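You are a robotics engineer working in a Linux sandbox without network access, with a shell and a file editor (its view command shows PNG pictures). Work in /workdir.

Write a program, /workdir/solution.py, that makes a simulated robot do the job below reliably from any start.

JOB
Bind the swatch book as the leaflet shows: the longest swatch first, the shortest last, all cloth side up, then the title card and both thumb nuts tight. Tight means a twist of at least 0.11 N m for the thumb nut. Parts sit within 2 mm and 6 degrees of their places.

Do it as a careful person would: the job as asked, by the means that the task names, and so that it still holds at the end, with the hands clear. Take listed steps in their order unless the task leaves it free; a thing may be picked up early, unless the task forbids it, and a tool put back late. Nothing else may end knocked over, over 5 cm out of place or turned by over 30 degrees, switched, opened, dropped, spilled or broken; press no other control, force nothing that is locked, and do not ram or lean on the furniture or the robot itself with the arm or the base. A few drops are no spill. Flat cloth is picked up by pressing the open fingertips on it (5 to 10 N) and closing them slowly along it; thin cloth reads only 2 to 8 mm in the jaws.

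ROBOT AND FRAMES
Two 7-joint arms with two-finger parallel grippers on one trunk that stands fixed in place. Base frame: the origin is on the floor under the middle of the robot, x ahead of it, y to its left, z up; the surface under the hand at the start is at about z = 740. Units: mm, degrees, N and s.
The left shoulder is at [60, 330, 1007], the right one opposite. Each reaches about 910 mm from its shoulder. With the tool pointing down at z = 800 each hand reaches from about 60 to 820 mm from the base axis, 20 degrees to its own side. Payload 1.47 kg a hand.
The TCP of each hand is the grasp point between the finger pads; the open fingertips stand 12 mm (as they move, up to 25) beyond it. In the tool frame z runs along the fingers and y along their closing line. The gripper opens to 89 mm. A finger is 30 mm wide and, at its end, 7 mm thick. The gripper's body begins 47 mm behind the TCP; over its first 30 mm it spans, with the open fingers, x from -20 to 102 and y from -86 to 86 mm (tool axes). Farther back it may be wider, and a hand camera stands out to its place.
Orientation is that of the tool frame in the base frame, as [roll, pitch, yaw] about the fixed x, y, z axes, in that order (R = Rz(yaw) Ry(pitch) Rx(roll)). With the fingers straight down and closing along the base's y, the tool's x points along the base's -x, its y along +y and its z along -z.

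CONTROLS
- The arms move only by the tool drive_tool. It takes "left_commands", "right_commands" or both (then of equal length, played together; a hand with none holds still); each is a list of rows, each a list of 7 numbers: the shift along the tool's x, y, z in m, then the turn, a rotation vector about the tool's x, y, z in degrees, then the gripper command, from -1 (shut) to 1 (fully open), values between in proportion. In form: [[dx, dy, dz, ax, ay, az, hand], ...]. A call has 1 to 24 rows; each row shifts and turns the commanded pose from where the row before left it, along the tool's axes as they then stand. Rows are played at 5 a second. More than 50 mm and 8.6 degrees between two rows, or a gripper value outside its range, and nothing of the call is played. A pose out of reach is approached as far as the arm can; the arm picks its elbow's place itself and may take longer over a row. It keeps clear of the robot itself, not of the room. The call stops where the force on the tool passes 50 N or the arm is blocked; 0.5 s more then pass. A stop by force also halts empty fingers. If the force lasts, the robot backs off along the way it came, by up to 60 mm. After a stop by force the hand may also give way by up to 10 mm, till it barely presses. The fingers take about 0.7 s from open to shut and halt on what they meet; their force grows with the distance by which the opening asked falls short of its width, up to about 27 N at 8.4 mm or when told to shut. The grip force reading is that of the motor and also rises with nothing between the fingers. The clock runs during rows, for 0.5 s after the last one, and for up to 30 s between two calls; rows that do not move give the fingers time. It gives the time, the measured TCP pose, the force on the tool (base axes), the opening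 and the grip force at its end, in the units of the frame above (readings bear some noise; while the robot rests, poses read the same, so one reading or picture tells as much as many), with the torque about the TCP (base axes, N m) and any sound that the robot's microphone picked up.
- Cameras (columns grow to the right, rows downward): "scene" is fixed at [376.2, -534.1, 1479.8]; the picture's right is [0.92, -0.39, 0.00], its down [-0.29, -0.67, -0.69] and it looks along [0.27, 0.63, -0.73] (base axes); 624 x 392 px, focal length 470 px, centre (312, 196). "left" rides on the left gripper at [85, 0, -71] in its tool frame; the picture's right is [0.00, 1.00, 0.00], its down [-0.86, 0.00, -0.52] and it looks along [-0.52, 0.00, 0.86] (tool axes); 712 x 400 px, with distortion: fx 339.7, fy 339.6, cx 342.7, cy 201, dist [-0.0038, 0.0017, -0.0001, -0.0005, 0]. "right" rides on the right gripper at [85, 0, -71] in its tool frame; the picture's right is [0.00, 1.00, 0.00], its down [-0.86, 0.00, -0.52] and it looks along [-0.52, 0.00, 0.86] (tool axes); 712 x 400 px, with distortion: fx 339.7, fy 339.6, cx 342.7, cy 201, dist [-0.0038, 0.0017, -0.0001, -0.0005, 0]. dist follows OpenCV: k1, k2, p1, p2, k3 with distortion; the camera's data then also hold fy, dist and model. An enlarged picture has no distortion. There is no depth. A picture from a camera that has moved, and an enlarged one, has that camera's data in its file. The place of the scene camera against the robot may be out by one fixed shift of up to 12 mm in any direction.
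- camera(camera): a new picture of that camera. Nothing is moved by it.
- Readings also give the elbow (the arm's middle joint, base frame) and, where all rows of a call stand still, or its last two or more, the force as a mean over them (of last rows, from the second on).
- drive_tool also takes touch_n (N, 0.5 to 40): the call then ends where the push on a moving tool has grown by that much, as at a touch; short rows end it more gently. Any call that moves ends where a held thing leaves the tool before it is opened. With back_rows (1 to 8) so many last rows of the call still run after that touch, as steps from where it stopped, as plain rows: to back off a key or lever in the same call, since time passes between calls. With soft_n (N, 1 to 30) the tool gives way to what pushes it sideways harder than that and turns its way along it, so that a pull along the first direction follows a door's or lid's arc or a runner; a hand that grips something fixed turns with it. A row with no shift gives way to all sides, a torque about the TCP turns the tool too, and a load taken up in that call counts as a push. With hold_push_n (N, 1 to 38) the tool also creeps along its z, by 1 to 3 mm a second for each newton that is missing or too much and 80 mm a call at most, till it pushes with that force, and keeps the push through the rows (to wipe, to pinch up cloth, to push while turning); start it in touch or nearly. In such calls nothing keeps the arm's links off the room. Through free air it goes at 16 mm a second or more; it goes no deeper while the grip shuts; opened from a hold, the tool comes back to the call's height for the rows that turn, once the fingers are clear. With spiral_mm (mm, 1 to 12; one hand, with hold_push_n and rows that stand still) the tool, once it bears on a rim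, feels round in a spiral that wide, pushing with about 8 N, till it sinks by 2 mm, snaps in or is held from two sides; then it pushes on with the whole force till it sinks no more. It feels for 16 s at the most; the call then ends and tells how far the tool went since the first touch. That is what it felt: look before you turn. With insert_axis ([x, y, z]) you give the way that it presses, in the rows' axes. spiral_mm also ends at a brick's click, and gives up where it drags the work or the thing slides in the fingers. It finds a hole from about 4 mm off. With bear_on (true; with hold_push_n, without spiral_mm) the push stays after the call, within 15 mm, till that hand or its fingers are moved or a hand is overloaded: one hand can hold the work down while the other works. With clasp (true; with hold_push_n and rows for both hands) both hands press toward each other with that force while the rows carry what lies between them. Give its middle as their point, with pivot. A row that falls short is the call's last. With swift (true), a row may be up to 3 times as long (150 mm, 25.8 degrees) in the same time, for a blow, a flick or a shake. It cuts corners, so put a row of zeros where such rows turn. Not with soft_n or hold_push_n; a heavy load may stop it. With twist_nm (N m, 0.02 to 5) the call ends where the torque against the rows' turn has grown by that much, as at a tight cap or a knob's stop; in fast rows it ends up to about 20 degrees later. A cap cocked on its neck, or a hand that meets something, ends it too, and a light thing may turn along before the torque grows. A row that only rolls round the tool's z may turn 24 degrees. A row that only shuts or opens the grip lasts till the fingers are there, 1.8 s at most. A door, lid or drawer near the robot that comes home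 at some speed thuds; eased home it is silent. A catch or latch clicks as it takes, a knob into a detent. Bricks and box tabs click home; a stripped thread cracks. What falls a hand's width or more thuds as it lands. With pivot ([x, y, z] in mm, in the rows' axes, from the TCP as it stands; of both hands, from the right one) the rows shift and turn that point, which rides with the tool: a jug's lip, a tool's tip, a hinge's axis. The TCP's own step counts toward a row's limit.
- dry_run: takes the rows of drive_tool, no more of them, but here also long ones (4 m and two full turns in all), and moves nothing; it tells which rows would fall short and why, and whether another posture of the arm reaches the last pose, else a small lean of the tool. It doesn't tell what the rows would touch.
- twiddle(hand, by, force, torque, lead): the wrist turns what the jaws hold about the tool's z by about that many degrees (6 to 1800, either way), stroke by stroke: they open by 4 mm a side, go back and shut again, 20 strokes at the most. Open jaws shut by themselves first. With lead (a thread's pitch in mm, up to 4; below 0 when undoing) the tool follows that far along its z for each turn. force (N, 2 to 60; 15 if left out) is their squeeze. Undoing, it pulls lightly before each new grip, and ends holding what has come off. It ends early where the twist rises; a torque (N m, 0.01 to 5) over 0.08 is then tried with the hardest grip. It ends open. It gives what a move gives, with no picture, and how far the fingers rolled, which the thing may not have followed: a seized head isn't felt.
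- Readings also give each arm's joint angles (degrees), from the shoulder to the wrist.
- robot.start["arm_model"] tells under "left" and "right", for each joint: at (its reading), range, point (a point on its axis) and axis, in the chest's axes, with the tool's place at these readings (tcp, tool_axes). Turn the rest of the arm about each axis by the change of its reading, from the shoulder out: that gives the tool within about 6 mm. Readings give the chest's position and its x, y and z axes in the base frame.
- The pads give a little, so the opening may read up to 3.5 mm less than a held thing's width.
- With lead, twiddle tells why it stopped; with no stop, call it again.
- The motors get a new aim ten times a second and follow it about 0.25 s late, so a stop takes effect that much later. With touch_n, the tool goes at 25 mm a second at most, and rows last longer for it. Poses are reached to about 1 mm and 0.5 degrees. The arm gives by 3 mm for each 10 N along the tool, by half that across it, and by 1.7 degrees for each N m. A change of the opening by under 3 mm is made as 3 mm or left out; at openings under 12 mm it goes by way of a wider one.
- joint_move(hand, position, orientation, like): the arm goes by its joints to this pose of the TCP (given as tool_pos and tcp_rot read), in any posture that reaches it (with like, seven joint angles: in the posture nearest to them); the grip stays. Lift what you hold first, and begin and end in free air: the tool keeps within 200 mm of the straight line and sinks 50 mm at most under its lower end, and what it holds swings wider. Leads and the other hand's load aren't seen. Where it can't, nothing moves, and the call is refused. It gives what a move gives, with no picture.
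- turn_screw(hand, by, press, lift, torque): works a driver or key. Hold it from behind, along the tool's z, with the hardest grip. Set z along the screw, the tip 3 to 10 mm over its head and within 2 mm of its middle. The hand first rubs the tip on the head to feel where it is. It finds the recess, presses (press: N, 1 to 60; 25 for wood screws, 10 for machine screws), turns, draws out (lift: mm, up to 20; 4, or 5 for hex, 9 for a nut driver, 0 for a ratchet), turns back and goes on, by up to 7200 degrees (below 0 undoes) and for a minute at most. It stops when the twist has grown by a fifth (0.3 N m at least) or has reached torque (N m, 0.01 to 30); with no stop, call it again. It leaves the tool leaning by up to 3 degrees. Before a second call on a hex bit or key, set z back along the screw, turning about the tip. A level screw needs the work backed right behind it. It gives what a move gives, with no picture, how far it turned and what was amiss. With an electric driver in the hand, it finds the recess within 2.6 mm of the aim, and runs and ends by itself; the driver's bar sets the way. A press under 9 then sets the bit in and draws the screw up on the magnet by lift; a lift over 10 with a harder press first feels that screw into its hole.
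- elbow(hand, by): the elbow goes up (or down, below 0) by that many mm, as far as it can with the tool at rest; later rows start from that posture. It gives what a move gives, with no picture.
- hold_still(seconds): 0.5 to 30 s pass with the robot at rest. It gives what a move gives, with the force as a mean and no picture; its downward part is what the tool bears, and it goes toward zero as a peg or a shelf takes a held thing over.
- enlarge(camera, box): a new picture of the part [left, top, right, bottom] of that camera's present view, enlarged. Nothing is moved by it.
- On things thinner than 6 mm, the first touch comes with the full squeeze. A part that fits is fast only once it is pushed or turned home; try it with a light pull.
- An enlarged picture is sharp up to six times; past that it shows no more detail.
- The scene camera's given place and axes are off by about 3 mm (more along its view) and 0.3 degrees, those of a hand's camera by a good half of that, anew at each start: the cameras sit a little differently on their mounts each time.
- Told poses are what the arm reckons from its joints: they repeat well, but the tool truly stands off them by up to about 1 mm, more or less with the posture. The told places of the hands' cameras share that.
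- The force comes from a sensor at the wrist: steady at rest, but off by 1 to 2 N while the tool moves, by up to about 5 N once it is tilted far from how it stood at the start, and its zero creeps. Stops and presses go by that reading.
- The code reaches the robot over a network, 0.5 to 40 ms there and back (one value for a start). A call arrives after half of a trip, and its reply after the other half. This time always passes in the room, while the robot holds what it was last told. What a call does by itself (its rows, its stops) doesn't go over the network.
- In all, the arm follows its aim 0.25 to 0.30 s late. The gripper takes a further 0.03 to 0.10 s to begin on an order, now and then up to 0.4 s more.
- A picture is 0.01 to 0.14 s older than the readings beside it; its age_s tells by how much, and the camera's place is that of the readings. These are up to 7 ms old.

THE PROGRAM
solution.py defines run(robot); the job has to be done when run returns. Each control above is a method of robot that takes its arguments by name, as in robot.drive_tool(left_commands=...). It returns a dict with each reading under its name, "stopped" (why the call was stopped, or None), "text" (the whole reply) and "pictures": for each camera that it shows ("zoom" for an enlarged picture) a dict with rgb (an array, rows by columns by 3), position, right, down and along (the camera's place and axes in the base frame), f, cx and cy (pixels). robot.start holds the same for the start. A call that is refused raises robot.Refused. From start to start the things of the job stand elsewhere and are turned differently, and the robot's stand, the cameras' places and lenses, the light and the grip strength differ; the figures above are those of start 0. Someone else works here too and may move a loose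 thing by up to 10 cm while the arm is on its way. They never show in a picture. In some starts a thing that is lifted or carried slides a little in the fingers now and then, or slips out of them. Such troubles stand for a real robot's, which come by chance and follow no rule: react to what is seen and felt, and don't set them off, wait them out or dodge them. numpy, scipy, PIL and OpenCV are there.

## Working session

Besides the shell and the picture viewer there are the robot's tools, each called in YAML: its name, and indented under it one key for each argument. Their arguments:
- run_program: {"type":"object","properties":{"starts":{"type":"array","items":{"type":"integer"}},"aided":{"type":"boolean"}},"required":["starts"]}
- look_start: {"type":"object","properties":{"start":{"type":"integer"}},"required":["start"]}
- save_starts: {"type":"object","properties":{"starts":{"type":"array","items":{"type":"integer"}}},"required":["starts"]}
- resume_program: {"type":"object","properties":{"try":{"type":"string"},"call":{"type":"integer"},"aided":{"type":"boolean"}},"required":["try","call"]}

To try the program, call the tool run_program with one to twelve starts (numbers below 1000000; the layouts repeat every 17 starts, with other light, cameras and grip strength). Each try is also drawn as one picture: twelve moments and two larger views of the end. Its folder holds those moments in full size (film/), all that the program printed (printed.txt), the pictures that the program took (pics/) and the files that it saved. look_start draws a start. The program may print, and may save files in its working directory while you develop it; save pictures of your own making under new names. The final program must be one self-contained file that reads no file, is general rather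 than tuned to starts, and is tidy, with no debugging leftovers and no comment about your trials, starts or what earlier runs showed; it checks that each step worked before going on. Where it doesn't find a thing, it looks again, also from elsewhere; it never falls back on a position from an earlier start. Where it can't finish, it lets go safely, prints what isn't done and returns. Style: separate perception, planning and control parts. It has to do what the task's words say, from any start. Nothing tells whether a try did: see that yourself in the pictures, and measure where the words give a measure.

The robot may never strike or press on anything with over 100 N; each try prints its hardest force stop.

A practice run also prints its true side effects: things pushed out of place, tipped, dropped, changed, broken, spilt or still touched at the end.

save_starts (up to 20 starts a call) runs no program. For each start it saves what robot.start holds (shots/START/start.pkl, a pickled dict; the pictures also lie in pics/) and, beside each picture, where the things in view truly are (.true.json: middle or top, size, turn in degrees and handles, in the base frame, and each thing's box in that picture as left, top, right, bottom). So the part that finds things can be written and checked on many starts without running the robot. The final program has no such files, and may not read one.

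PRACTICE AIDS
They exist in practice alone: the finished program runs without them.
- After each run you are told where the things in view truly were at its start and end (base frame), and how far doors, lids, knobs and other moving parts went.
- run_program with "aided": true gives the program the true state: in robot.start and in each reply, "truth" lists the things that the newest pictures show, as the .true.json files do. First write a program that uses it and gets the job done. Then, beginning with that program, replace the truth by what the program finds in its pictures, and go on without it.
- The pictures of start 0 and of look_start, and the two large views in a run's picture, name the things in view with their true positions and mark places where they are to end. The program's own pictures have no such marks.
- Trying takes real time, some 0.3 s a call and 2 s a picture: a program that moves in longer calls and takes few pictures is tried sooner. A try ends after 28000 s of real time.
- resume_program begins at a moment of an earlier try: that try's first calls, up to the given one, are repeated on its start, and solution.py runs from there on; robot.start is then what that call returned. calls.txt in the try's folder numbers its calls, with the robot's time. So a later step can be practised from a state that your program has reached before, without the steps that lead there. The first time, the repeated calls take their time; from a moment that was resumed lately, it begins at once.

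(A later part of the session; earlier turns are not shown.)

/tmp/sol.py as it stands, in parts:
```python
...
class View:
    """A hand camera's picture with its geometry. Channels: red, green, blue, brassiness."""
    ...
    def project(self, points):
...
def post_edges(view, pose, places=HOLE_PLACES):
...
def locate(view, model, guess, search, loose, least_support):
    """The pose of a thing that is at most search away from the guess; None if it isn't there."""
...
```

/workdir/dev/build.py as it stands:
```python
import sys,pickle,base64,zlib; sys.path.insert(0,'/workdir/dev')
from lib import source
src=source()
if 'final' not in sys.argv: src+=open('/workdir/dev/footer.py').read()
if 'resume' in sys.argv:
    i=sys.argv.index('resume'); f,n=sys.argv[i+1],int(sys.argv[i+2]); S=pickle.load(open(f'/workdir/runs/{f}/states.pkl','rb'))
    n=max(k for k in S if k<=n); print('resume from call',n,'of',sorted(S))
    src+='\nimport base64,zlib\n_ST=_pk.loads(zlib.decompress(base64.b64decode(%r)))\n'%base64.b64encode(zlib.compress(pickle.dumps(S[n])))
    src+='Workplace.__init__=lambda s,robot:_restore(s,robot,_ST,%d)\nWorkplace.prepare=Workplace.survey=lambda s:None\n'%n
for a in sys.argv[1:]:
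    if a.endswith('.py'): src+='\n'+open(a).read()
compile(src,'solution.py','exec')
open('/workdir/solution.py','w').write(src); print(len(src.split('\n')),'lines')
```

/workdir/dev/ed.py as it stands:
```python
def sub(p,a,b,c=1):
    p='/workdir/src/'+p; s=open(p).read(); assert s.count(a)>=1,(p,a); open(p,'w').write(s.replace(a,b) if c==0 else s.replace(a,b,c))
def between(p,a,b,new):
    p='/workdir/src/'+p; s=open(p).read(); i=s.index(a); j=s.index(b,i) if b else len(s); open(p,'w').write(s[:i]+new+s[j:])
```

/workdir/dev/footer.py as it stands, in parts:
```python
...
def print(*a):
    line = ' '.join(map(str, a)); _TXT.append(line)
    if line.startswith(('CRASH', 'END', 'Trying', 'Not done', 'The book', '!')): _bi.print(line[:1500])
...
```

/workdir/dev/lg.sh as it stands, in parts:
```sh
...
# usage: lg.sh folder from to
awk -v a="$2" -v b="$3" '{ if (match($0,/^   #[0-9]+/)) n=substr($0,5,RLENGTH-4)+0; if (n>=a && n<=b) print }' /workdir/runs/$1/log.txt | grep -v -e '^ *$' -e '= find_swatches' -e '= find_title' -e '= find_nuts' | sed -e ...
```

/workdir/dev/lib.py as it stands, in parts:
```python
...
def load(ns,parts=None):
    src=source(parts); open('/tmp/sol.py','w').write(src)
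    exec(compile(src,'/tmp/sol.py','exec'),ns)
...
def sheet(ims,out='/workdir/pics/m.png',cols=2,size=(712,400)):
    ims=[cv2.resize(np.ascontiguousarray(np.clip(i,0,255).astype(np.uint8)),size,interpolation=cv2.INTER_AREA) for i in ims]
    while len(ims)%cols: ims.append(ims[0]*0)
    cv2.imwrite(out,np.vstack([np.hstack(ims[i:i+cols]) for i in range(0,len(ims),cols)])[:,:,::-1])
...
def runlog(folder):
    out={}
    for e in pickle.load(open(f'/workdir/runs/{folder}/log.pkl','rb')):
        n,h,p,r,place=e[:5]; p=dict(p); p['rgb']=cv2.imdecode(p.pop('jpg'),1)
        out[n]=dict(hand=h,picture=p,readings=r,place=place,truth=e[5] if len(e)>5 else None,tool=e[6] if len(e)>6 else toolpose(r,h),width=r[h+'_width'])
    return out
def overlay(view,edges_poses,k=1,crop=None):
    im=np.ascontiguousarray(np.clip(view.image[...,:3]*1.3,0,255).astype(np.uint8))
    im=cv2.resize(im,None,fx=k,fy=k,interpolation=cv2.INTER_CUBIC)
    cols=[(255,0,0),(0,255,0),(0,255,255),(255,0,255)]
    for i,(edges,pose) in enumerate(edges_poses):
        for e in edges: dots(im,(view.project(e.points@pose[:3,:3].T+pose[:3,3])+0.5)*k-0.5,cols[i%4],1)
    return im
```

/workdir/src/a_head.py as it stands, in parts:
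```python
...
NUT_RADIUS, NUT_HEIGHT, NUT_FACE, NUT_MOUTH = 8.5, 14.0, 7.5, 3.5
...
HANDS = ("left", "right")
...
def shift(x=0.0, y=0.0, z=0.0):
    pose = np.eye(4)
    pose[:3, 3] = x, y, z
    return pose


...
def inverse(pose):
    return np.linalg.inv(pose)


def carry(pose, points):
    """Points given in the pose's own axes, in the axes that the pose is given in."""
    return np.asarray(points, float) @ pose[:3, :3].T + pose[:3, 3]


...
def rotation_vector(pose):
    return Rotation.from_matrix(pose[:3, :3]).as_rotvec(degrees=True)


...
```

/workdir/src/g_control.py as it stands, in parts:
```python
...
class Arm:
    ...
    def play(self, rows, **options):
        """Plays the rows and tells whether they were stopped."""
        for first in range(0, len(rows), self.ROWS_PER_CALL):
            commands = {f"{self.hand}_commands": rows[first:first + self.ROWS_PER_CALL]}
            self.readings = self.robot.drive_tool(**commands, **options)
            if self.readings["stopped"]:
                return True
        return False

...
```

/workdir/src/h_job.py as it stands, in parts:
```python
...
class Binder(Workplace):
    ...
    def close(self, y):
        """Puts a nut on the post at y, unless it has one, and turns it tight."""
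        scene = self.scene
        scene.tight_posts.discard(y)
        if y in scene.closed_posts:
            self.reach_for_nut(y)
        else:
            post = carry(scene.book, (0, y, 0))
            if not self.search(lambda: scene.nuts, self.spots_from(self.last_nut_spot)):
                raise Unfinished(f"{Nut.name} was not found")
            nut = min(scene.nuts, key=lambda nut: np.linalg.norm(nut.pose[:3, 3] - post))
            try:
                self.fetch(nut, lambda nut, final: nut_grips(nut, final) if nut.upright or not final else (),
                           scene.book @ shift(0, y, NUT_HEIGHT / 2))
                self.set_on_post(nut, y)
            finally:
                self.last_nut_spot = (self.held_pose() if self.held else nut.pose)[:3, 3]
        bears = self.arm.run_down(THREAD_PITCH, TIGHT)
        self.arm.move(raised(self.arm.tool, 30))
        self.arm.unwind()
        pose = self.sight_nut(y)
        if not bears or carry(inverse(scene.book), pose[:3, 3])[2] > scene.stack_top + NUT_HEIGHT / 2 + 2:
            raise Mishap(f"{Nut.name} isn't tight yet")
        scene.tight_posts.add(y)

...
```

```bash
cd /workdir && sed -n 166,262p runs/019_start0/log.txt | grep -v -e '= find_swatches' -e '= find_title' -e '= find_nuts' | sed -e 's/stopped in row/STOP row/' -e 's/; the commanded pose.*//' -e 's/drive_tool //' -e 's/ q6 \[[^]]*\]//' | cut -c1-190
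```

```text
    support 1.00
   #60 left 2 t91.6 [665.3, 134.8, 815.4] [-179.8, -5.8, 0.4] F [0.3, 0.5, 0.5] w 58.0  
   #61 left 2 t92.5 [665.3, 135.4, 811.6] [179.5, -6.1, 0.5] F [0.3, 0.2, 0.3] w 58.0  
   #62 left 2 t93.5 [664.1, 134.8, 810.5] [-179.8, -5.8, -0.1] F [0.3, 0.1, 0.2] w 58.0  
   #63 left 2 t94.4 [665.4, 135.2, 810.5] [180.0, -6.3, 0.4] F [0.2, 0.1, 0.4] w 58.0  
   #64 left 2 t95.4 [665.1, 134.2, 811.6] [-179.8, -5.8, 0.4] F [0.2, 0.3, 0.2] w 58.0  
   #65 left 2 t96.3 [664.2, 135.8, 810.7] [-180.0, -6.3, -0.1] F [0.3, 0.2, 0.2] w 58.0  
   #66 left {'touch_n': 12.0} t99.7 [664.8, 133.9, 779.5] [179.9, -6.0, 0.1] F [0.2, 0.0, 0.4] w 58.0  
   #67 enlarge {'camera': 'left', 'box': [167, 73, 520, 271]}
  = locate <713.76 133.98 765.90|-0.1 -0.0 -0.0> 3 [3, 0.30, 5, 2, 5, 1] 0.45 -> <713.94 134.09 766.02|-0.0 0.8 0.3> (0.2s)
    support 0.83
  = thread  -> True (0.6s)
> let_go 
   #68 left 2 t101.1 [664.7, 134.0, 779.6] [179.9, -6.0, 0.1] F [0.2, -0.1, 0.6] w 63.6  
   #69 left 2 t102.2 [665.1, 133.9, 820.1] [179.9, -6.0, 0.1] F [0.1, 0.0, 0.2] w 63.6  
   #70 enlarge {'camera': 'left', 'box': [211, 63, 468, 208]}
  = locate <713.81 135.22 758.30|0.0 0.0 0.1> 3 [1, 1, 4, 1.50, 2, 2] 0.45 -> <714.09 134.19 758.66|-0.0 0.8 0.2> (0.1s)
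    support 1.00
> square Card(182 <713.76 133.98 765.90|-0.1 -0.0 -0.0>) <713.81 135.22 758.30|0.0 0.0 0.1>
   #71 left 2 t103.3 [677.9, 135.9, 808.9] [179.9, -11.6, 0.2] F [0.3, 0.3, 0.5] w 71.6  
   #72 left 3 t104.4 [678.1, 134.6, 786.7] [-179.9, -12.4, 0.1] F [0.2, 0.3, 0.4] w 71.6  
   #73 left 2 t105.4 [678.3, 135.1, 787.7] [179.8, -11.7, 0.2] F [0.3, 0.2, 0.3] w 71.6  
   #74 left {'touch_n': 6.0} t106.9 [678.3, 134.8, 779.5] [-179.7, -11.9, 0.1] F [0.2, 0.2, 0.4] w 71.6  
   #75 left 2 t108.6 [678.3, 134.8, 779.5] [-179.7, -12.1, 0.1] F [0.3, 0.4, 0.4] w 58.0  
   #76 left 2 t109.8 [678.3, 134.8, 779.5] [-179.7, -12.1, 0.1] F [0.2, 0.3, 0.4] w 72.0  
   #77 left 3 t110.9 [665.2, 134.0, 820.9] [179.8, -6.0, 0.2] F [0.3, 0.1, 0.6] w 72.0  
   #78 enlarge {'camera': 'left', 'box': [212, 64, 467, 207]}
  = locate <713.81 135.22 758.30|0.0 0.0 0.1> 3 [1, 1, 4, 1.50, 2, 2] 0.45 -> <714.73 134.80 759.26|0.0 0.7 0.2> (0.1s)
    support 1.00
STATE 78
> bind Card(166 <709.44 244.78 759.80|0.0 0.0 0.6>)
> search . .
  = search  -> True (0.0s)
   #79 left 6 t112.9 [676.2, 245.5, 827.8] [179.8, -6.0, 0.2] F [0.5, 0.0, 0.4] w 88.8  
   #80 camera {'camera': 'left'}
> confirm Card(166 <709.44 244.78 759.80|0.0 0.0 0.6>) .
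  = locate <709.44 244.78 759.80|0.0 0.0 0.6> 9 [4, 4, 5, 6, 6, 4] 0.65 -> <709.47 245.07 759.94|0.2 0.3 0.6> (0.2s)
    support 1.00
> pick_up Card(166 <709.47 245.07 759.94|-0.0 -0.0 0.6>) Grip(left tool<676.15 244.75 773.77|180.0 -6.0 0.6> d9.0 o72 c0.4 goal<698.81 135.19 790.30|0.0 0.0 0.1>)
   #81 left 3 t114.8 [675.7, 243.8, 785.4] [-179.7, -6.1, 0.6] F [0.4, 0.1, 0.5] w 72.0  
   #82 left {'touch_n': 6.0} t116.5 [675.9, 244.8, 773.6] [179.8, -5.9, 0.7] F [0.2, 0.2, 0.6] w 72.0  
   #83 left 2 t118.2 [676.3, 245.2, 774.0] [179.8, -6.0, 0.7] F [0.2, 0.3, 0.6] w 58.0  
> thread Card(166 <709.47 245.07 759.94|-0.0 -0.0 0.6>)
   #84 left 9 t120.1 [649.9, 135.0, 795.1] [179.9, -5.9, 0.1] F [0.4, 0.1, 0.4] w 0.0 STOP row 7 (left hand): the held thing left the tool
Trying again: the left hand was stopped: STOP row 7 (left hand): the held thing left the tool
> recover 
> let_go 
   #85 left 2 t121.7 [650.1, 135.3, 794.9] [180.0, -5.9, 0.2] F [0.4, 0.1, 0.3] w 72.0  
   #86 left 2 t122.6 [650.1, 135.5, 835.6] [179.9, -6.0, 0.2] F [0.3, 0.2, 0.4] w 72.0  
   #87 left 5 t124.3 [621.0, 134.7, 954.6] [179.9, -19.9, -0.3] F [0.7, 0.6, 0.8] w 88.8  
   #88 camera {'camera': 'left'}
  = locate <717.26 135.02 790.30|0.0 0.0 0.0> 5 [5, 5, 0.20, 0.10, 0.10, 3] 0.75 -> <715.49 135.18 790.34|0.0 -0.1 0.1> (0.0s)
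    support 0.84
  = find_book 739.80 -> <715.49 135.18 790.34|0.0 -0.1 0.1> (0.3s)
> bind Card(166 <683.19 135.03 780.98|-0.1 0.1 0.1>)
> search . .
   #89 left 2 t125.7 [620.1, 135.0, 954.2] [179.9, -19.8, 0.2] F [0.4, 0.5, 0.6] w 88.8  
   #90 camera {'camera': 'left'}
  = search  -> True (0.9s)
   #91 left 7 t128.6 [645.0, 206.7, 831.2] [-179.8, -6.2, 0.7] F [0.2, 0.1, 0.5] w 88.8  
   #92 camera {'camera': 'left'}
> confirm Card(166 <678.62 206.18 759.80|0.0 0.0 0.6>) .
  = locate <678.62 206.18 759.80|0.0 0.0 0.6> 9 [4, 4, 5, 6, 6, 4] 0.65 -> <678.45 206.65 757.62|4.3 -0.0 0.7> (0.2s)
    support 1.00
> pick_up Card(166 <678.45 206.65 757.62|4.3 -0.0 0.7>) Grip(left tool<629.13 206.05 776.65|-180.0 -6.0 0.7> d1.6 o64 c13.1 goal<709.42 244.63 759.80|0.0 0.0 0.5>)
   #93 left 3 t132.6 [629.3, 206.0, 781.8] [-179.8, -6.2, 0.7] F [0.4, -0.1, 0.5] w 64.0  
   #94 left {'touch_n': 6.0} t134.1 [629.3, 205.6, 774.1] [179.7, -6.0, 0.8] F [0.6, 0.1, 1.6] w 64.0  
   #95 left 2 t135.8 [629.5, 203.7, 775.5] [179.6, -5.9, 0.5] F [-0.6, -2.3, 3.9] w 58.0  
> put_down <709.42 244.63 759.80|0.0 0.0 0.5>
   #96 left 5 t137.4 [659.6, 247.7, 785.9] [176.1, -5.8, 1.1] F [0.2, 0.2, 0.6] w 58.0  
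   #97 left {'touch_n': 3.0} t139.0 [660.5, 245.7, 778.9] [175.9, -6.1, 1.2] F [0.1, 0.1, 1.3] w 58.0 STOP row 5 (left hand): the force on the tool changed by as much as was asked
> let_go 
   #98 left 2 t140.2 [660.5, 245.7, 778.9] [175.9, -6.1, 1.2] F [0.2, 0.1, 0.8] w 64.0  
   #99 left 2 t141.3 [661.1, 246.4, 819.2] [175.9, -6.1, 1.2] F [0.3, 0.0, 0.5] w 64.0  
   #100 left 4 t142.7 [675.9, 243.9, 828.1] [-180.0, -5.8, 0.4] F [0.2, 0.2, 0.4] w 88.8  
   #101 camera {'camera': 'left'}
> confirm Card(166 <709.42 244.63 759.80|0.0 0.0 0.5>) .
  = locate <709.42 244.63 759.80|0.0 0.0 0.5> 9 [4, 4, 5, 6, 6, 4] 0.65 -> <709.28 244.65 759.81|0.1 0.2 0.1> (0.2s)
    support 1.00
> pick_up Card(166 <709.28 244.65 759.81|-0.0 -0.0 0.1>) Grip(left tool<675.96 244.60 773.65|180.0 -6.0 0.1> d9.0 o72 c0.4 goal<698.81 135.19 790.30|0.0 0.0 0.1>)
   #102 left 3 t144.7 [675.8, 244.2, 785.0] [-180.0, -5.8, 0.4] F [0.4, -0.1, 0.6] w 72.0  
   #103 left {'touch_n': 6.0} t146.5 [676.3, 244.9, 774.1] [179.8, -6.3, -0.1] F [0.4, 0.2, 0.7] w 72.0  
   #104 left 2 t148.2 [676.3, 245.0, 774.2] [179.8, -6.3, -0.1] F [0.4, 0.1, 0.7] w 58.0  
> thread Card(166 <709.28 244.65 759.81|-0.0 -0.0 0.1>)
   #105 left 9 t150.6 [651.9, 135.0, 816.0] [-179.7, -6.2, -0.1] F [0.3, 0.0, 0.0] w 58.0  
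```

```bash
cd /workdir && sed -n 548,735p runs/019_start0/log.txt | grep -v -e '= find_swatches' -e '= find_title' -e 'support' | sed -e 's/stopped in row/STOP row/' -e 's/; the commanded pose.*//' -e 's/drive_tool //' -e 's/ q6 \[[^]]*\]//' | cut -c1-175
```

```text
   #226 right 2 t310.4 [680.5, 132.1, 821.2] [-179.7, -32.0, -0.1] F [0.3, -0.3, -0.5] w 58.0  
   #227 right 2 t311.4 [681.9, 133.4, 817.5] [-179.7, -32.0, -0.1] F [0.1, -0.7, -0.4] w 58.0  
   #228 right 2 t312.3 [680.8, 133.8, 816.6] [-179.1, -32.2, -0.4] F [0.7, -0.7, 0.0] w 58.0  
   #229 right 2 t313.3 [681.7, 132.6, 817.7] [-179.7, -32.0, -0.1] F [0.4, -0.2, -0.6] w 58.0  
   #230 right 2 t314.2 [680.8, 132.9, 816.8] [-179.9, -32.5, -0.5] F [0.2, -0.3, -0.2] w 58.0  
   #231 right 2 t315.1 [681.0, 133.7, 816.8] [-179.1, -32.2, -0.4] F [0.5, -0.5, -0.4] w 58.0  
   #232 right {'touch_n': 12.0} t316.7 [682.0, 132.3, 807.6] [-179.6, -32.0, -0.1] F [0.1, 0.5, -0.1] w 58.0  
   #233 enlarge {'camera': 'right', 'box': [188, 156, 491, 326]}
  = locate <715.10 132.44 787.71|-0.1 0.2 -0.0> 3 [3, 0.30, 5, 2, 5, 1] 0.45 -> <715.21 132.29 787.84|0.8 -0.4 -0.1> (0.2s)
  = thread  -> True (0.6s)
> let_go 
   #234 right 2 t318.1 [682.0, 132.3, 807.6] [-179.6, -32.0, -0.1] F [0.2, -0.1, 0.0] w 72.0  
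   #235 right 2 t319.2 [682.1, 132.5, 848.3] [-179.6, -32.1, -0.1] F [0.0, -0.5, -0.1] w 72.0  
   #236 enlarge {'camera': 'right', 'box': [229, 171, 450, 296]}
  = locate <714.42 133.22 782.30|0.0 0.0 -0.1> 3 [1, 1, 4, 1.50, 2, 2] 0.45 -> <715.13 132.67 784.72|1.4 1.5 -0.2> (0.1s)
> press_home <714.42 133.22 782.30|0.0 0.0 -0.1>
   #237 right 2 t320.9 [682.0, 132.5, 847.8] [-179.6, -32.0, -0.1] F [-0.1, -0.6, -0.1] w 0.0  
   #238 right 4 t322.2 [707.7, 133.3, 826.5] [179.6, -40.1, 0.3] F [0.3, 0.1, -0.7] w 0.0  
   #239 right {'touch_n': 12.0} t324.8 [708.7, 133.2, 809.6] [-179.8, -40.4, -0.6] F [-1.5, -2.0, 5.5] w 0.0  
   #240 right 3 t325.9 [682.5, 132.5, 844.8] [-179.5, -31.6, 0.0] F [0.3, -0.5, -0.5] w 0.0  
   #241 enlarge {'camera': 'right', 'box': [227, 170, 453, 297]}
  = locate <714.42 133.22 782.30|0.0 0.0 -0.1> 3 [1, 1, 4, 1.50, 2, 2] 0.45 -> <714.40 132.83 782.52|0.1 -0.1 0.1> (0.1s)
STATE 241
> close -18.00
> search . .
  = search  -> True (0.0s)
   #242 right 6 t328.3 [762.7, -21.6, 834.2] [180.0, -25.1, 0.0] F [0.3, -0.7, 0.1] w 88.8  
   #243 camera {'camera': 'right'}
> confirm Nut(<765.15 -21.65 755.30|0.0 0.0 0.0>) .
  = locate_nut 9 -> <764.36 -21.56 755.32|0.1 0.4 0.0> (0.1s)
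  = find_nuts 755.80 -> [Nut(<749.82 -122.54 755.30|0.0 0.0 0.0>), Nut(<764.38 -21.56 755.30|0.0 0.0 0.0>)] (0.0s)
> pick_up Nut(<764.36 -21.56 755.32|-0.0 -0.0 0.0>) Grip(right tool<762.33 -21.56 779.45|180.0 -25.0 0.0> d12.0 o31 c2.4 goal<643.97 -41.60 755.80|0.0 0.0 -45.1>)
   #244 right 3 t330.0 [761.9, -22.0, 794.2] [180.0, -25.1, 0.0] F [0.0, -0.6, -0.2] w 30.4  
   #245 right {'touch_n': 6.0} t331.9 [762.8, -21.4, 779.9] [180.0, -25.1, 0.0] F [0.3, -0.2, -0.1] w 30.4  
   #246 right 2 t333.3 [762.8, -21.3, 780.1] [180.0, -25.1, 0.0] F [0.5, -0.1, 0.3] w 16.8  
> put_down <643.97 -41.60 755.80|0.0 0.0 -45.1>
   #247 right 9 t335.7 [643.0, -40.0, 790.3] [-180.0, -24.8, -45.3] F [0.4, -0.3, -0.3] w 16.8  
   #248 right {'touch_n': 3.0} t337.4 [642.3, -40.0, 779.9] [-180.0, -24.8, -45.2] F [0.3, -0.4, -0.6] w 16.8  
> let_go 
   #249 right 2 t338.6 [642.3, -40.0, 779.9] [-180.0, -24.8, -45.2] F [0.2, -0.6, -0.6] w 30.8  
   #250 right 2 t339.5 [642.3, -39.4, 820.9] [179.8, -25.0, -45.1] F [0.3, -0.6, -0.7] w 31.2  
   #251 right 18 t343.8 [330.9, -501.7, 999.2] [-179.8, 0.0, 0.3] F [0.7, -0.4, -0.1] w 88.8  
   #252 left 19 t348.1 [646.3, -40.3, 832.0] [180.0, 0.0, 20.2] F [0.2, -0.3, 0.4] w 88.8  
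   #253 camera {'camera': 'left'}
> confirm Nut(<643.97 -41.60 755.80|0.0 0.0 0.0>) .
  = locate_nut 9 -> <643.75 -39.57 756.10|-0.1 0.1 0.0> (0.0s)
  = find_nuts 755.80 -> [Nut(<750.00 -121.07 755.30|0.0 0.0 0.0>), Nut(<643.33 -39.67 755.30|0.0 0.0 0.0>)] (0.0s)
> pick_up Nut(<643.75 -39.57 756.10|0.0 -0.0 0.0>) Grip(left tool<643.75 -39.57 778.24|180.0 0.0 20.0> d10.0 o31 c1.7 goal<714.37 115.22 797.30|0.0 0.0 -0.1>)
   #254 left 3 t349.6 [644.2, -39.1, 791.1] [-179.9, 0.0, 20.2] F [0.5, -0.1, 0.6] w 30.8  
   #255 left {'touch_n': 6.0} t351.5 [643.6, -39.9, 779.2] [180.0, -0.1, 20.1] F [0.5, -0.4, 0.6] w 30.8  
   #256 left 2 t352.7 [643.6, -39.8, 779.1] [-179.9, -0.1, 19.6] F [0.4, -0.3, 0.5] w 15.9  
> set_on_post Nut(<643.75 -39.57 756.10|0.0 -0.0 0.0>) -18.00
   #257 left 8 t354.7 [690.6, 116.5, 829.3] [179.9, -0.1, 0.0] F [0.5, -0.1, 0.4] w 0.0 STOP row 8 (left hand): the held thing left the tool
Trying again: the left hand was stopped: STOP row 8 (left hand): the held thing left the tool
> recover 
> let_go 
   #258 left 2 t356.0 [690.6, 116.3, 829.3] [179.9, -0.1, 0.0] F [0.4, -0.1, 0.4] w 30.8  
   #259 left 2 t357.1 [690.8, 116.6, 869.6] [179.9, -0.1, 0.0] F [0.4, -0.3, 0.3] w 30.8  
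   #260 left 5 t358.8 [621.0, 133.6, 954.4] [180.0, -20.0, 0.1] F [0.7, 0.3, 0.8] w 88.4  
   #261 camera {'camera': 'left'}
  = locate <717.22 134.32 790.30|0.0 0.0 0.0> 5 [5, 5, 0.20, 0.10, 0.10, 3] 0.75 -> <716.07 135.44 790.49|-0.0 -0.0 0.2> (0.0s)
  = find_book 739.80 -> <716.07 135.44 790.49|-0.0 -0.0 0.2> (0.3s)
> close -18.00
> search . .
  = search  -> True (0.0s)
   #262 left 14 t362.9 [330.4, 500.3, 1000.0] [-179.8, 0.2, 0.0] F [0.5, -0.2, 0.4] w 88.4  
   #263 right 17 t367.0 [752.8, -120.9, 833.0] [-180.0, -14.9, -0.1] F [0.3, -0.2, -0.5] w 88.8  
   #264 camera {'camera': 'right'}
> confirm Nut(<750.00 -121.07 755.30|0.0 0.0 0.0>) .
  = locate_nut 9 -> <749.69 -123.04 755.13|0.1 0.1 -0.0> (0.1s)
  = find_nuts 755.80 -> [Nut(<680.58 57.73 755.30|0.0 0.0 0.0>), Nut(<749.78 -123.03 755.30|0.0 0.0 0.0>)] (0.0s)
> pick_up Nut(<749.69 -123.04 755.13|-0.0 -0.0 -0.0>) Grip(right tool<751.67 -123.04 778.31|180.0 -15.0 0.0> d12.0 o31 c1.6 goal<643.97 -41.60 755.80|0.0 0.0 -0.1>)
   #265 right 3 t368.7 [750.8, -123.4, 792.9] [-180.0, -14.9, -0.1] F [0.4, -0.1, -0.4] w 30.8  
   #266 right {'touch_n': 6.0} t370.7 [752.1, -122.3, 778.2] [-180.0, -14.9, 0.0] F [0.3, -0.1, -0.4] w 30.8  
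   #267 right 2 t371.8 [752.1, -122.3, 778.3] [179.8, -15.4, 0.0] F [0.5, -0.4, -0.1] w 16.8  
> put_down <643.97 -41.60 755.80|0.0 0.0 -0.1>
   #268 right 7 t373.8 [645.7, -42.6, 789.9] [-179.8, -14.7, 0.0] F [0.3, -0.1, -0.9] w 16.8  
   #269 right {'touch_n': 3.0} t375.6 [646.2, -41.6, 778.4] [180.0, -15.2, 0.1] F [0.6, -0.6, 0.5] w 16.8  
> let_go 
   #270 right 2 t376.7 [645.9, -41.6, 778.0] [180.0, -15.2, 0.1] F [0.3, -0.4, -0.4] w 30.8  
   #271 right 2 t377.7 [646.0, -41.4, 818.4] [180.0, -15.2, 0.1] F [0.2, -0.1, -0.6] w 30.8  
   #272 right 18 t381.9 [327.3, -498.3, 1000.3] [-179.9, 0.3, -0.2] F [0.1, 0.3, -0.6] w 88.8  
   #273 left 19 t386.5 [643.8, -43.0, 835.2] [180.0, -0.3, 20.0] F [0.4, -0.2, 0.5] w 88.4  
   #274 camera {'camera': 'left'}
> confirm Nut(<643.97 -41.60 755.80|0.0 0.0 0.0>) .
  = locate_nut 9 -> <644.47 -40.77 756.14|-0.0 0.2 -0.0> (0.0s)
  = find_nuts 755.80 -> [Nut(<680.98 58.15 755.30|0.0 0.0 0.0>), Nut(<644.01 -40.88 755.30|0.0 0.0 0.0>)] (0.0s)
> pick_up Nut(<644.47 -40.77 756.14|0.0 -0.0 -0.0>) Grip(left tool<644.47 -40.77 778.29|180.0 0.0 20.0> d10.0 o31 c1.8 goal<714.37 115.22 797.30|0.0 0.0 -0.1>)
   #275 left 3 t387.8 [643.8, -40.6, 791.1] [179.9, 0.2, 19.9] F [0.3, -0.3, 0.3] w 31.2  
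   #276 left {'touch_n': 6.0} t389.7 [644.9, -41.0, 778.6] [179.8, 0.2, 19.9] F [0.3, -0.1, 0.5] w 31.2  
   #277 left 2 t391.1 [644.9, -41.1, 778.6] [179.8, 0.2, 19.9] F [0.3, -0.2, 0.3] w 15.9  
> set_on_post Nut(<644.47 -40.77 756.14|0.0 -0.0 -0.0>) -18.00
   #278 left 8 t393.2 [690.0, 115.1, 829.2] [-179.8, 0.1, 0.0] F [0.3, -0.4, 0.1] w 15.9  
   #279 enlarge {'camera': 'left', 'box': [219, 164, 467, 303]}
  = locate <689.96 115.18 806.74|0.2 0.1 0.0> 5 [2, 0.30, 2, 0.50, 6, 0.10] 0.40 -> <689.47 115.27 806.14|0.1 0.2 0.0> (0.1s)
  = locate <714.42 133.22 790.30|0.0 0.0 -0.1> 4 [3, 3, 0.01, 0.01, 0.01, 0.01] 0.50 -> <714.70 134.32 790.27|0.0 0.0 -0.1> (0.0s)
   #280 left 3 t394.6 [715.6, 116.5, 824.0] [-180.0, -0.3, 0.0] F [0.2, -0.2, 0.1] w 15.9  
   #281 left 2 t395.5 [715.0, 115.4, 823.1] [-179.8, 0.1, -0.5] F [0.4, -0.2, 0.2] w 15.9  
   #282 left 2 t396.5 [714.7, 117.1, 822.8] [179.6, -0.1, 0.0] F [0.4, -0.3, 0.1] w 15.9  
   #283 left 2 t397.4 [715.8, 116.0, 824.4] [-179.8, 0.1, 0.0] F [0.3, -0.2, 0.0] w 15.9  
   #284 left 2 t398.5 [715.0, 116.0, 822.7] [-179.8, 0.1, -0.5] F [0.3, -0.4, -0.1] w 15.9  
   #285 left {'touch_n': 3.0} t401.0 [714.9, 116.5, 817.0] [179.9, -0.2, 0.0] F [0.5, -0.4, 0.6] w 15.9 STOP row 10 (left hand): the force on the tool changed by as much as wa
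   #286 twiddle left {'hand': 'left', 'by': 1800, 'lead': 0.8, 'torque': 0.15} t460.8 [713.3, 117.4, 813.9] [-179.6, -0.8, 170.1] F [0.3, -0.2, 0.4] w 25.2  ['fingers rolled: 
   #287 twiddle left {'hand': 'left', 'by': 1800, 'lead': 0.8, 'torque': 0.15} t536.9 [714.0, 116.9, 813.0] [179.7, -0.5, -137.9] F [0.3, 0.1, 0.4] w 25.2 the twist at the wri
   #288 left 2 t538.0 [714.0, 116.4, 843.7] [179.7, -0.5, -137.9] F [0.2, -0.1, 0.1] w 25.2  
   #289 left 6 t539.7 [713.9, 117.0, 842.8] [179.4, 0.6, -25.9] F [0.5, 0.0, 0.5] w 25.2  
> sight_nut -18.00
   #290 left 5 t541.3 [714.8, 116.6, 844.7] [-179.9, 0.0, -0.3] F [0.3, 0.1, 0.3] w 88.8  
   #291 enlarge {'camera': 'left', 'box': [274, 178, 414, 257]}
  = locate <714.66 116.32 791.27|0.0 0.0 -0.1> 4 [0.05, 0.70, 4, 2, 2, 0.10] 0.50 -> <714.80 116.55 790.85|-0.1 -0.4 -0.1> (0.1s)
  = sight_nut  -> <714.80 116.55 790.85|-0.1 -0.4 -0.1> (0.2s)
STATE 291
> close 18.00
> search . .
  = search  -> True (0.0s)
   #292 left 11 t544.3 [681.0, 57.5, 832.4] [-179.8, 0.0, -79.9] F [0.5, 0.2, 0.3] w 88.8  
   #293 camera {'camera': 'left'}
> confirm Nut(<680.98 58.15 755.30|0.0 0.0 0.0>) .
  = locate_nut 9 -> <681.25 57.45 755.05|-166.5 89.8 -58.2> (0.2s)
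  = find_nuts 755.80 -> [Nut(<681.02 57.38 755.30|0.0 0.0 0.0>), Nut(<713.75 116.29 788.80|0.0 0.0 0.0>)] (0.1s)
> pick_up Nut(<681.25 57.45 755.05|-166.5 89.8 -58.2>) Grip(left tool<678.10 66.94 773.92|-180.0 0.0 108.3> d14.8 o23 c8.6 goal<624.45 34.55 758.80|0.0 28.0 -90.1>)
   #294 left 24 t550.1 [678.0, 66.7, 830.2] [179.8, 0.3, 108.3] F [0.4, 0.0, 0.4] w 88.8  
   #295 left 1 t550.8 [678.0, 66.9, 830.1] [179.8, 0.2, 108.1] F [0.4, 0.1, 0.1] w 88.8  
   #296 left 3 t552.0 [677.8, 67.1, 791.4] [-179.8, -0.1, 108.5] F [0.3, -0.1, 0.1] w 23.6  
   #297 left {'touch_n': 6.0} t554.3 [678.4, 66.8, 773.9] [-179.9, -0.1, 108.5] F [0.1, 0.1, 2.5] w 23.6  
   #298 left 2 t555.5 [678.8, 67.2, 773.9] [-180.0, 0.0, 108.5] F [1.3, 0.8, 2.7] w 16.8  
> put_down <624.45 34.55 758.80|0.0 28.0 -90.1>
   #299 left 24 t560.9 [632.1, 49.8, 794.7] [162.8, -41.4, -46.6] F [-0.1, 0.7, 1.3] w 16.4  
   #300 left 7 t562.8 [624.2, 46.2, 789.6] [-180.0, -62.0, -90.3] F [-0.7, 0.8, 1.1] w 16.4  
   #301 left {'touch_n': 3.0} t564.3 [623.7, 46.6, 783.2] [179.9, -61.9, -90.3] F [-0.7, 1.0, 1.7] w 16.4 STOP row 5 (left hand): the force on the tool changed by as much as w
> let_go 
   #302 left 2 t565.4 [623.7, 46.6, 783.3] [179.9, -61.9, -90.2] F [-0.7, 0.7, 1.6] w 23.2  
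   #303 left 2 t566.4 [623.8, 46.3, 823.3] [180.0, -61.9, -90.3] F [-0.9, 0.8, 1.5] w 23.2  
   #304 left 16 t570.2 [623.5, 34.6, 836.5] [180.0, 0.0, 0.0] F [0.5, 0.0, 0.1] w 88.8  
   #305 camera {'camera': 'left'}
> confirm Nut(<624.45 34.55 758.80|0.0 0.0 0.0>) .
  = locate_nut 9 -> <623.84 40.17 758.37|5.8 89.6 99.5> (0.2s)
  = find_nuts 755.80 -> [Nut(<624.94 40.11 755.30|0.0 0.0 0.0>)] (0.0s)
> pick_up Nut(<623.84 40.17 758.37|5.8 89.6 99.5>) Grip(left tool<624.48 30.19 776.02|-180.0 0.0 -86.4> d16.0 o31 c0.2 goal<624.45 34.55 758.80|0.0 28.0 -90.1>)
   #306 left 12 t573.5 [625.2, 30.3, 830.9] [180.0, 0.0, -86.4] F [0.2, 0.0, 0.2] w 88.8  
   #307 left 3 t574.7 [624.4, 29.8, 794.6] [-179.9, -0.1, -86.4] F [0.4, -0.2, 0.3] w 30.4  
   #308 left {'touch_n': 6.0} t577.1 [624.6, 30.0, 776.0] [-179.9, -0.1, -86.4] F [0.3, 0.2, 0.3] w 30.4  
   #309 left 2 t578.2 [624.7, 29.9, 776.2] [-179.9, -0.1, -86.4] F [0.5, -0.1, 0.6] w 15.6  
> put_down <624.45 34.55 758.80|0.0 28.0 -90.1>
   #310 left 11 t581.0 [624.3, 45.6, 791.6] [179.5, -62.0, -89.4] F [-0.8, 0.9, 1.2] w 15.6  
   #311 left {'touch_n': 3.0} t582.8 [624.3, 45.5, 782.8] [179.5, -61.7, -89.9] F [-0.6, 0.6, 2.8] w 15.6 STOP row 6 (left hand): the force on the tool changed by as much as w
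> let_go 
   #312 left 2 t583.9 [624.3, 45.6, 782.9] [179.5, -61.7, -89.9] F [-0.7, 1.0, 1.7] w 30.8  
   #313 left 2 t584.9 [624.1, 45.1, 822.7] [179.6, -61.7, -90.0] F [-0.7, 0.9, 1.4] w 30.8  
   #314 left 16 t588.7 [623.8, 35.1, 836.3] [179.7, 0.0, 0.2] F [0.5, 0.2, 0.1] w 88.4  
   #315 camera {'camera': 'left'}
> confirm Nut(<624.45 34.55 758.80|0.0 0.0 0.0>) .
  = locate_nut 9 -> <629.29 39.97 756.27|0.2 -0.3 -0.0> (0.0s)
  = find_nuts 755.80 -> [Nut(<628.82 40.00 755.30|0.0 0.0 0.0>)] (0.0s)
> pick_up Nut(<629.29 39.97 756.27|-0.0 0.0 -0.0>) Grip(left tool<629.29 39.97 778.42|180.0 0.0 0.0> d10.0 o31 c0.0 goal<714.75 152.32 797.27|0.0 0.0 -0.1>)
   #316 left 3 t589.9 [630.0, 40.3, 790.9] [-179.9, 0.0, 0.0] F [0.4, 0.0, 0.2] w 31.2  
   #317 left {'touch_n': 6.0} t591.9 [629.2, 39.4, 778.7] [-179.9, -0.1, 0.0] F [0.3, 0.0, 0.2] w 31.2  
   #318 left 2 t593.0 [629.2, 39.4, 778.8] [-180.0, -0.1, 0.0] F [0.4, -0.2, 0.3] w 16.8  
> set_on_post Nut(<629.29 39.97 756.27|-0.0 0.0 -0.0>) 18.00
   #319 left 8 t595.2 [691.3, 152.6, 829.2] [180.0, 0.0, -0.3] F [0.2, 0.2, -0.2] w 16.8  
   #320 enlarge {'camera': 'left', 'box': [220, 166, 467, 305]}
  = locate <691.30 152.60 806.67|0.0 0.0 -0.3> 5 [2, 0.30, 2, 0.50, 6, 0.10] 0.40 -> <690.92 152.61 806.40|0.1 0.1 -0.3> (0.1s)
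  = locate <714.70 134.32 790.27|0.0 0.0 -0.1> 4 [3, 3, 0.01, 0.01, 0.01, 0.01] 0.50 -> <712.78 134.43 790.27|0.0 0.0 -0.1> (0.0s)
   #321 left 3 t596.5 [713.3, 152.6, 822.5] [180.0, 0.0, -0.3] F [0.1, 0.2, 0.0] w 16.8  
   #322 left {'touch_n': 3.0} t599.0 [713.9, 152.6, 817.2] [180.0, 0.1, 0.2] F [0.6, 0.4, 0.5] w 16.8 STOP row 10 (left hand): the force on the tool changed by as much as was 
   #323 twiddle left {'hand': 'left', 'by': 1800, 'lead': 0.8, 'torque': 0.15} t659.2 [713.5, 152.7, 814.2] [179.6, 0.5, 169.5] F [0.5, 0.1, 0.2] w 26.0  ['fingers rolled: 109
   #324 twiddle left {'hand': 'left', 'by': 1800, 'lead': 0.8, 'torque': 0.15} t736.1 [713.0, 152.5, 810.6] [-179.6, 0.4, -152.2] F [0.5, 0.2, 0.0] w 26.0 the twist at the wri
   #325 left 2 t737.1 [713.1, 152.4, 841.1] [-179.6, 0.5, -152.2] F [0.5, 0.1, 0.1] w 26.0  
   #326 left 6 t738.9 [712.6, 151.9, 840.7] [-179.9, -0.4, -25.2] F [0.4, 0.0, -0.1] w 26.0  
> sight_nut 18.00
   #327 left 5 t740.4 [712.7, 152.3, 843.9] [180.0, -0.4, -0.3] F [0.3, 0.2, 0.2] w 88.8  
   #328 enlarge {'camera': 'left', 'box': [272, 179, 413, 258]}
  = locate <712.83 152.43 791.27|0.0 0.0 -0.1> 4 [0.05, 0.70, 4, 2, 2, 0.10] 0.50 -> <712.68 152.59 788.08|-0.0 0.8 -0.1> (0.1s)
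  = sight_nut  -> <712.68 152.59 788.08|-0.0 0.8 -0.1> (0.2s)
STATE 328
> close -18.00
> reach_for_nut -18.00
```

```bash
cd /workdir && cat > /tmp/t.py <<'E'
import sys; sys.path.insert(0,'/workdir/dev')
from lib import *
load(globals(),'abcdef')
L=runlog('019_start0')
ims=[]
for n,book,y in ((279,(714.42,133.22,790.30),-18),(320,(714.70,134.32,790.27),18)):
    e=L[n]; v=View(e['picture'],e['tool'],e['place'],e['width'])
    book=shift(*book)
    m=lambda *at: post_edges(*at,(y,))
    p=locate(v,m,book,4,(3,3,.01,.01,.01,.01),0.5)
    print(p[:3,3], e['place'])
    im=overlay(v,[(m(v,p),p)],k=3)
    c=(v.project(carry(p,(0,y,-3)))*3).astype(int)
    ims.append(overlay(v,[]))
    ims.append(im[max(c[1]-200,0):max(c[1]-200,0)+400,c[0]-356:c[0]+356])
sheet(ims)
E
python /tmp/t.py
```

```text
[714.68 134.32 790.3 ] [ 84.19  -0.3  -70.78]
[712.83 134.43 790.27] [ 84.19  -0.3  -70.78]
```

View /workdir/pics/m.png

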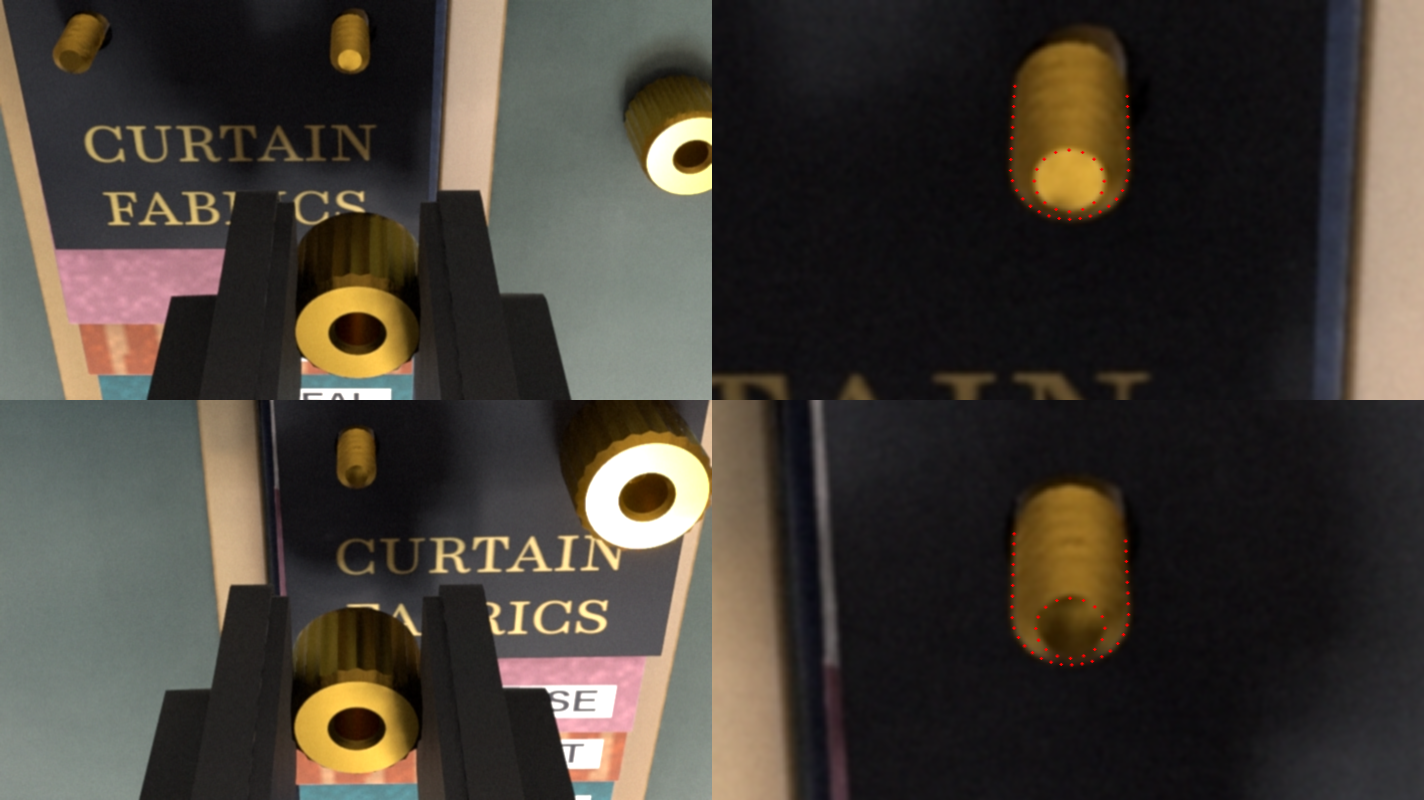

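```bash
cd /workdir && cat > /tmp/t.py <<'E'
import sys; sys.path.insert(0,'/workdir/dev')
from lib import *
load(globals(),'abcdef')
for f in ('019_start0','019_start7'):
  L=runlog(f)
  for h in HANDS:
    rows=[]
    for n,e in L.items():
        if e['hand']!=h: continue
        p=e['picture']; loc=carry(inverse(e['tool']),p['position'])
        ax=np.array([p['right'],p['down'],p['along']])@e['tool'][:3,:3]
        rows.append((n,*loc,*rotation_vector(np.block([[ax,np.zeros((3,1))],[np.zeros((1,3)),1]])),p.get('age_s',0)))
    rows=np.array(rows); med=np.median(rows,0)
    print(f,h,med,'std',rows.std(0)[1:])
    for r in rows:
        if np.abs(r-med)[1:4].max()>0.4 or r[0] in (279,320): print('   ',r)
E
python /tmp/t.py; grep -A3 -e 'sight_nut\b' -e '> set_on_post' runs/019_start7/log.txt | grep -e 'locate' -e twiddle | cut -c1-200; grep -e twiddle -e '0.01, 0.01, 0.01, 0.01' runs/019_start7/log.txt | cut -c1-330
```

```text
019_start0 left [120.    85.51   0.29 -70.36  24.45  24.45 -87.61   0.08] std [0.16 0.16 0.16 0.03 0.04 0.03 0.01]
    [214.    85.4    0.72 -70.16  24.39  24.45 -87.64   0.1 ]
    [279.    85.78   0.45 -70.65  24.41  24.45 -87.63   0.08]
    [293.    85.31  -0.18 -70.4   24.44  24.45 -87.65   0.07]
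    [320.    85.9    0.35 -70.3   24.45  24.42 -87.63   0.09]
019_start0 right [225.    84.89  -0.32 -70.71  24.46  24.42 -87.6    0.08] std [0.09 0.19 0.15 0.03 0.03 0.03 0.01]
019_start7 left [102.    84.9    0.74 -70.43  24.39  24.33 -87.6    0.08] std [0.18 0.14 0.16 0.04 0.03 0.03 0.01]
    [ 58.    85.39   0.79 -70.29  24.45  24.34 -87.61   0.09]
019_start7 right [183.    85.57  -0.18 -70.38  24.42  24.32 -87.58   0.08] std [0. 0. 0. 0. 0. 0. 0.]
  = locate <688.82 166.40 806.40|0.0 0.2 0.1> 5 [2, 0.30, 2, 0.50, 6, 0.10] 0.40 -> <688.40 166.25 806.00|-0.1 0.3 0.1> (0.1s)
  = locate <713.84 166.11 791.49|0.0 0.0 -0.0> 4 [0.05, 0.70, 4, 2, 2, 0.10] 0.50 -> <714.00 166.36 789.68|0.2 -0.2 -0.0> (0.1s)
  = locate <690.54 202.90 807.08|-0.0 -0.1 -0.1> 5 [2, 0.30, 2, 0.50, 6, 0.10] 0.40 -> <688.94 202.73 805.24|-0.0 -0.2 -0.1> (0.1s)
  = locate <713.50 202.69 791.49|0.0 0.0 -0.0> 4 [0.05, 0.70, 4, 2, 2, 0.10] 0.50 -> <713.65 202.21 789.67|-0.3 -0.2 -0.0> (0.1s)
  = locate <713.47 166.69 791.49|0.0 0.0 -0.0> 4 [0.05, 0.70, 4, 2, 2, 0.10] 0.50 -> <713.63 166.21 789.74|0.2 -0.2 -0.0> (0.1s)
  = locate <713.47 166.69 791.49|0.0 0.0 -0.0> 4 [0.05, 0.70, 4, 2, 2, 0.10] 0.50 -> <713.47 166.07 790.02|0.4 -0.1 -0.0> (0.1s)
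  = locate <713.76 184.10 790.49|0.0 0.0 -0.0> 4 [3, 3, 0.01, 0.01, 0.01, 0.01] 0.50 -> <713.85 184.11 790.49|-0.0 0.0 -0.0> (0.0s)
   #204 twiddle left {'hand': 'left', 'by': 1800, 'lead': 0.8, 'torque': 0.15} t342.3 [713.7, 166.5, 814.8] [179.8, 0.5, 169.8] F [0.2, -0.2, -0.1] w 26.0 q6 [65.2, -162.4]  ['fingers rolled: 1090.0', 'strokes: 7']
   #205 twiddle left {'hand': 'left', 'by': 1800, 'lead': 0.8, 'torque': 0.15} t409.6 [713.8, 166.9, 813.3] [-179.2, 0.4, 169.3] F [0.0, -0.5, 0.1] w 26.0 q6 [64.9, -163.5]  ['fingers rolled: 1080.0', 'strokes: 7']
   #206 twiddle left {'hand': 'left', 'by': 1800, 'lead': 0.8, 'torque': 0.15} t428.3 [713.5, 167.1, 813.3] [179.3, -0.9, -28.6] F [0.1, -0.4, 0.0] w 26.0 q6 [60.4, -13.6] the twist at the wrist rose to the torque asked for ['fingers rolled: 11.0', 'strokes: 2']
  = locate <713.85 184.11 790.49|0.0 0.0 -0.0> 4 [3, 3, 0.01, 0.01, 0.01, 0.01] 0.50 -> <713.48 184.69 790.49|0.0 0.0 -0.0> (0.0s)
   #236 twiddle left {'hand': 'left', 'by': 1800, 'lead': 0.8, 'torque': 0.15} t535.5 [714.2, 203.4, 817.1] [-180.0, -0.5, 180.0] F [0.0, -0.5, -0.2] w 25.7 q6 [64.8, -157.0]  ['fingers rolled: 1080.0', 'strokes: 7']
   #237 twiddle left {'hand': 'left', 'by': 1800, 'lead': 0.8, 'torque': 0.15} t611.0 [713.7, 202.4, 813.8] [179.4, -0.1, -129.9] F [0.2, -0.5, 0.0] w 26.0 q6 [63.3, -109.5] the twist at the wrist rose to the torque asked for ['fingers rolled: 1044.0', 'strokes: 8']
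   #247 twiddle left {'hand': 'left', 'by': 1800, 'lead': 0.8, 'torque': 0.15} t633.4 [713.4, 165.9, 812.5] [-180.0, 0.3, -32.0] F [0.3, -0.3, -0.2] w 26.0 q6 [62.3, -15.6] the twist at the wrist rose to the torque asked for ['fingers rolled: 29.0', 'strokes: 2']
```

```bash
cd /workdir && python - <<'E'
import sys; sys.path.insert(0,'dev')
from ed import *
sub('h_job.py','scene.stack_top + NUT_HEIGHT / 2 + 2:','scene.stack_top + NUT_HEIGHT / 2 + 3:')
E
python dev/build.py
```

```text
1807 lines
```

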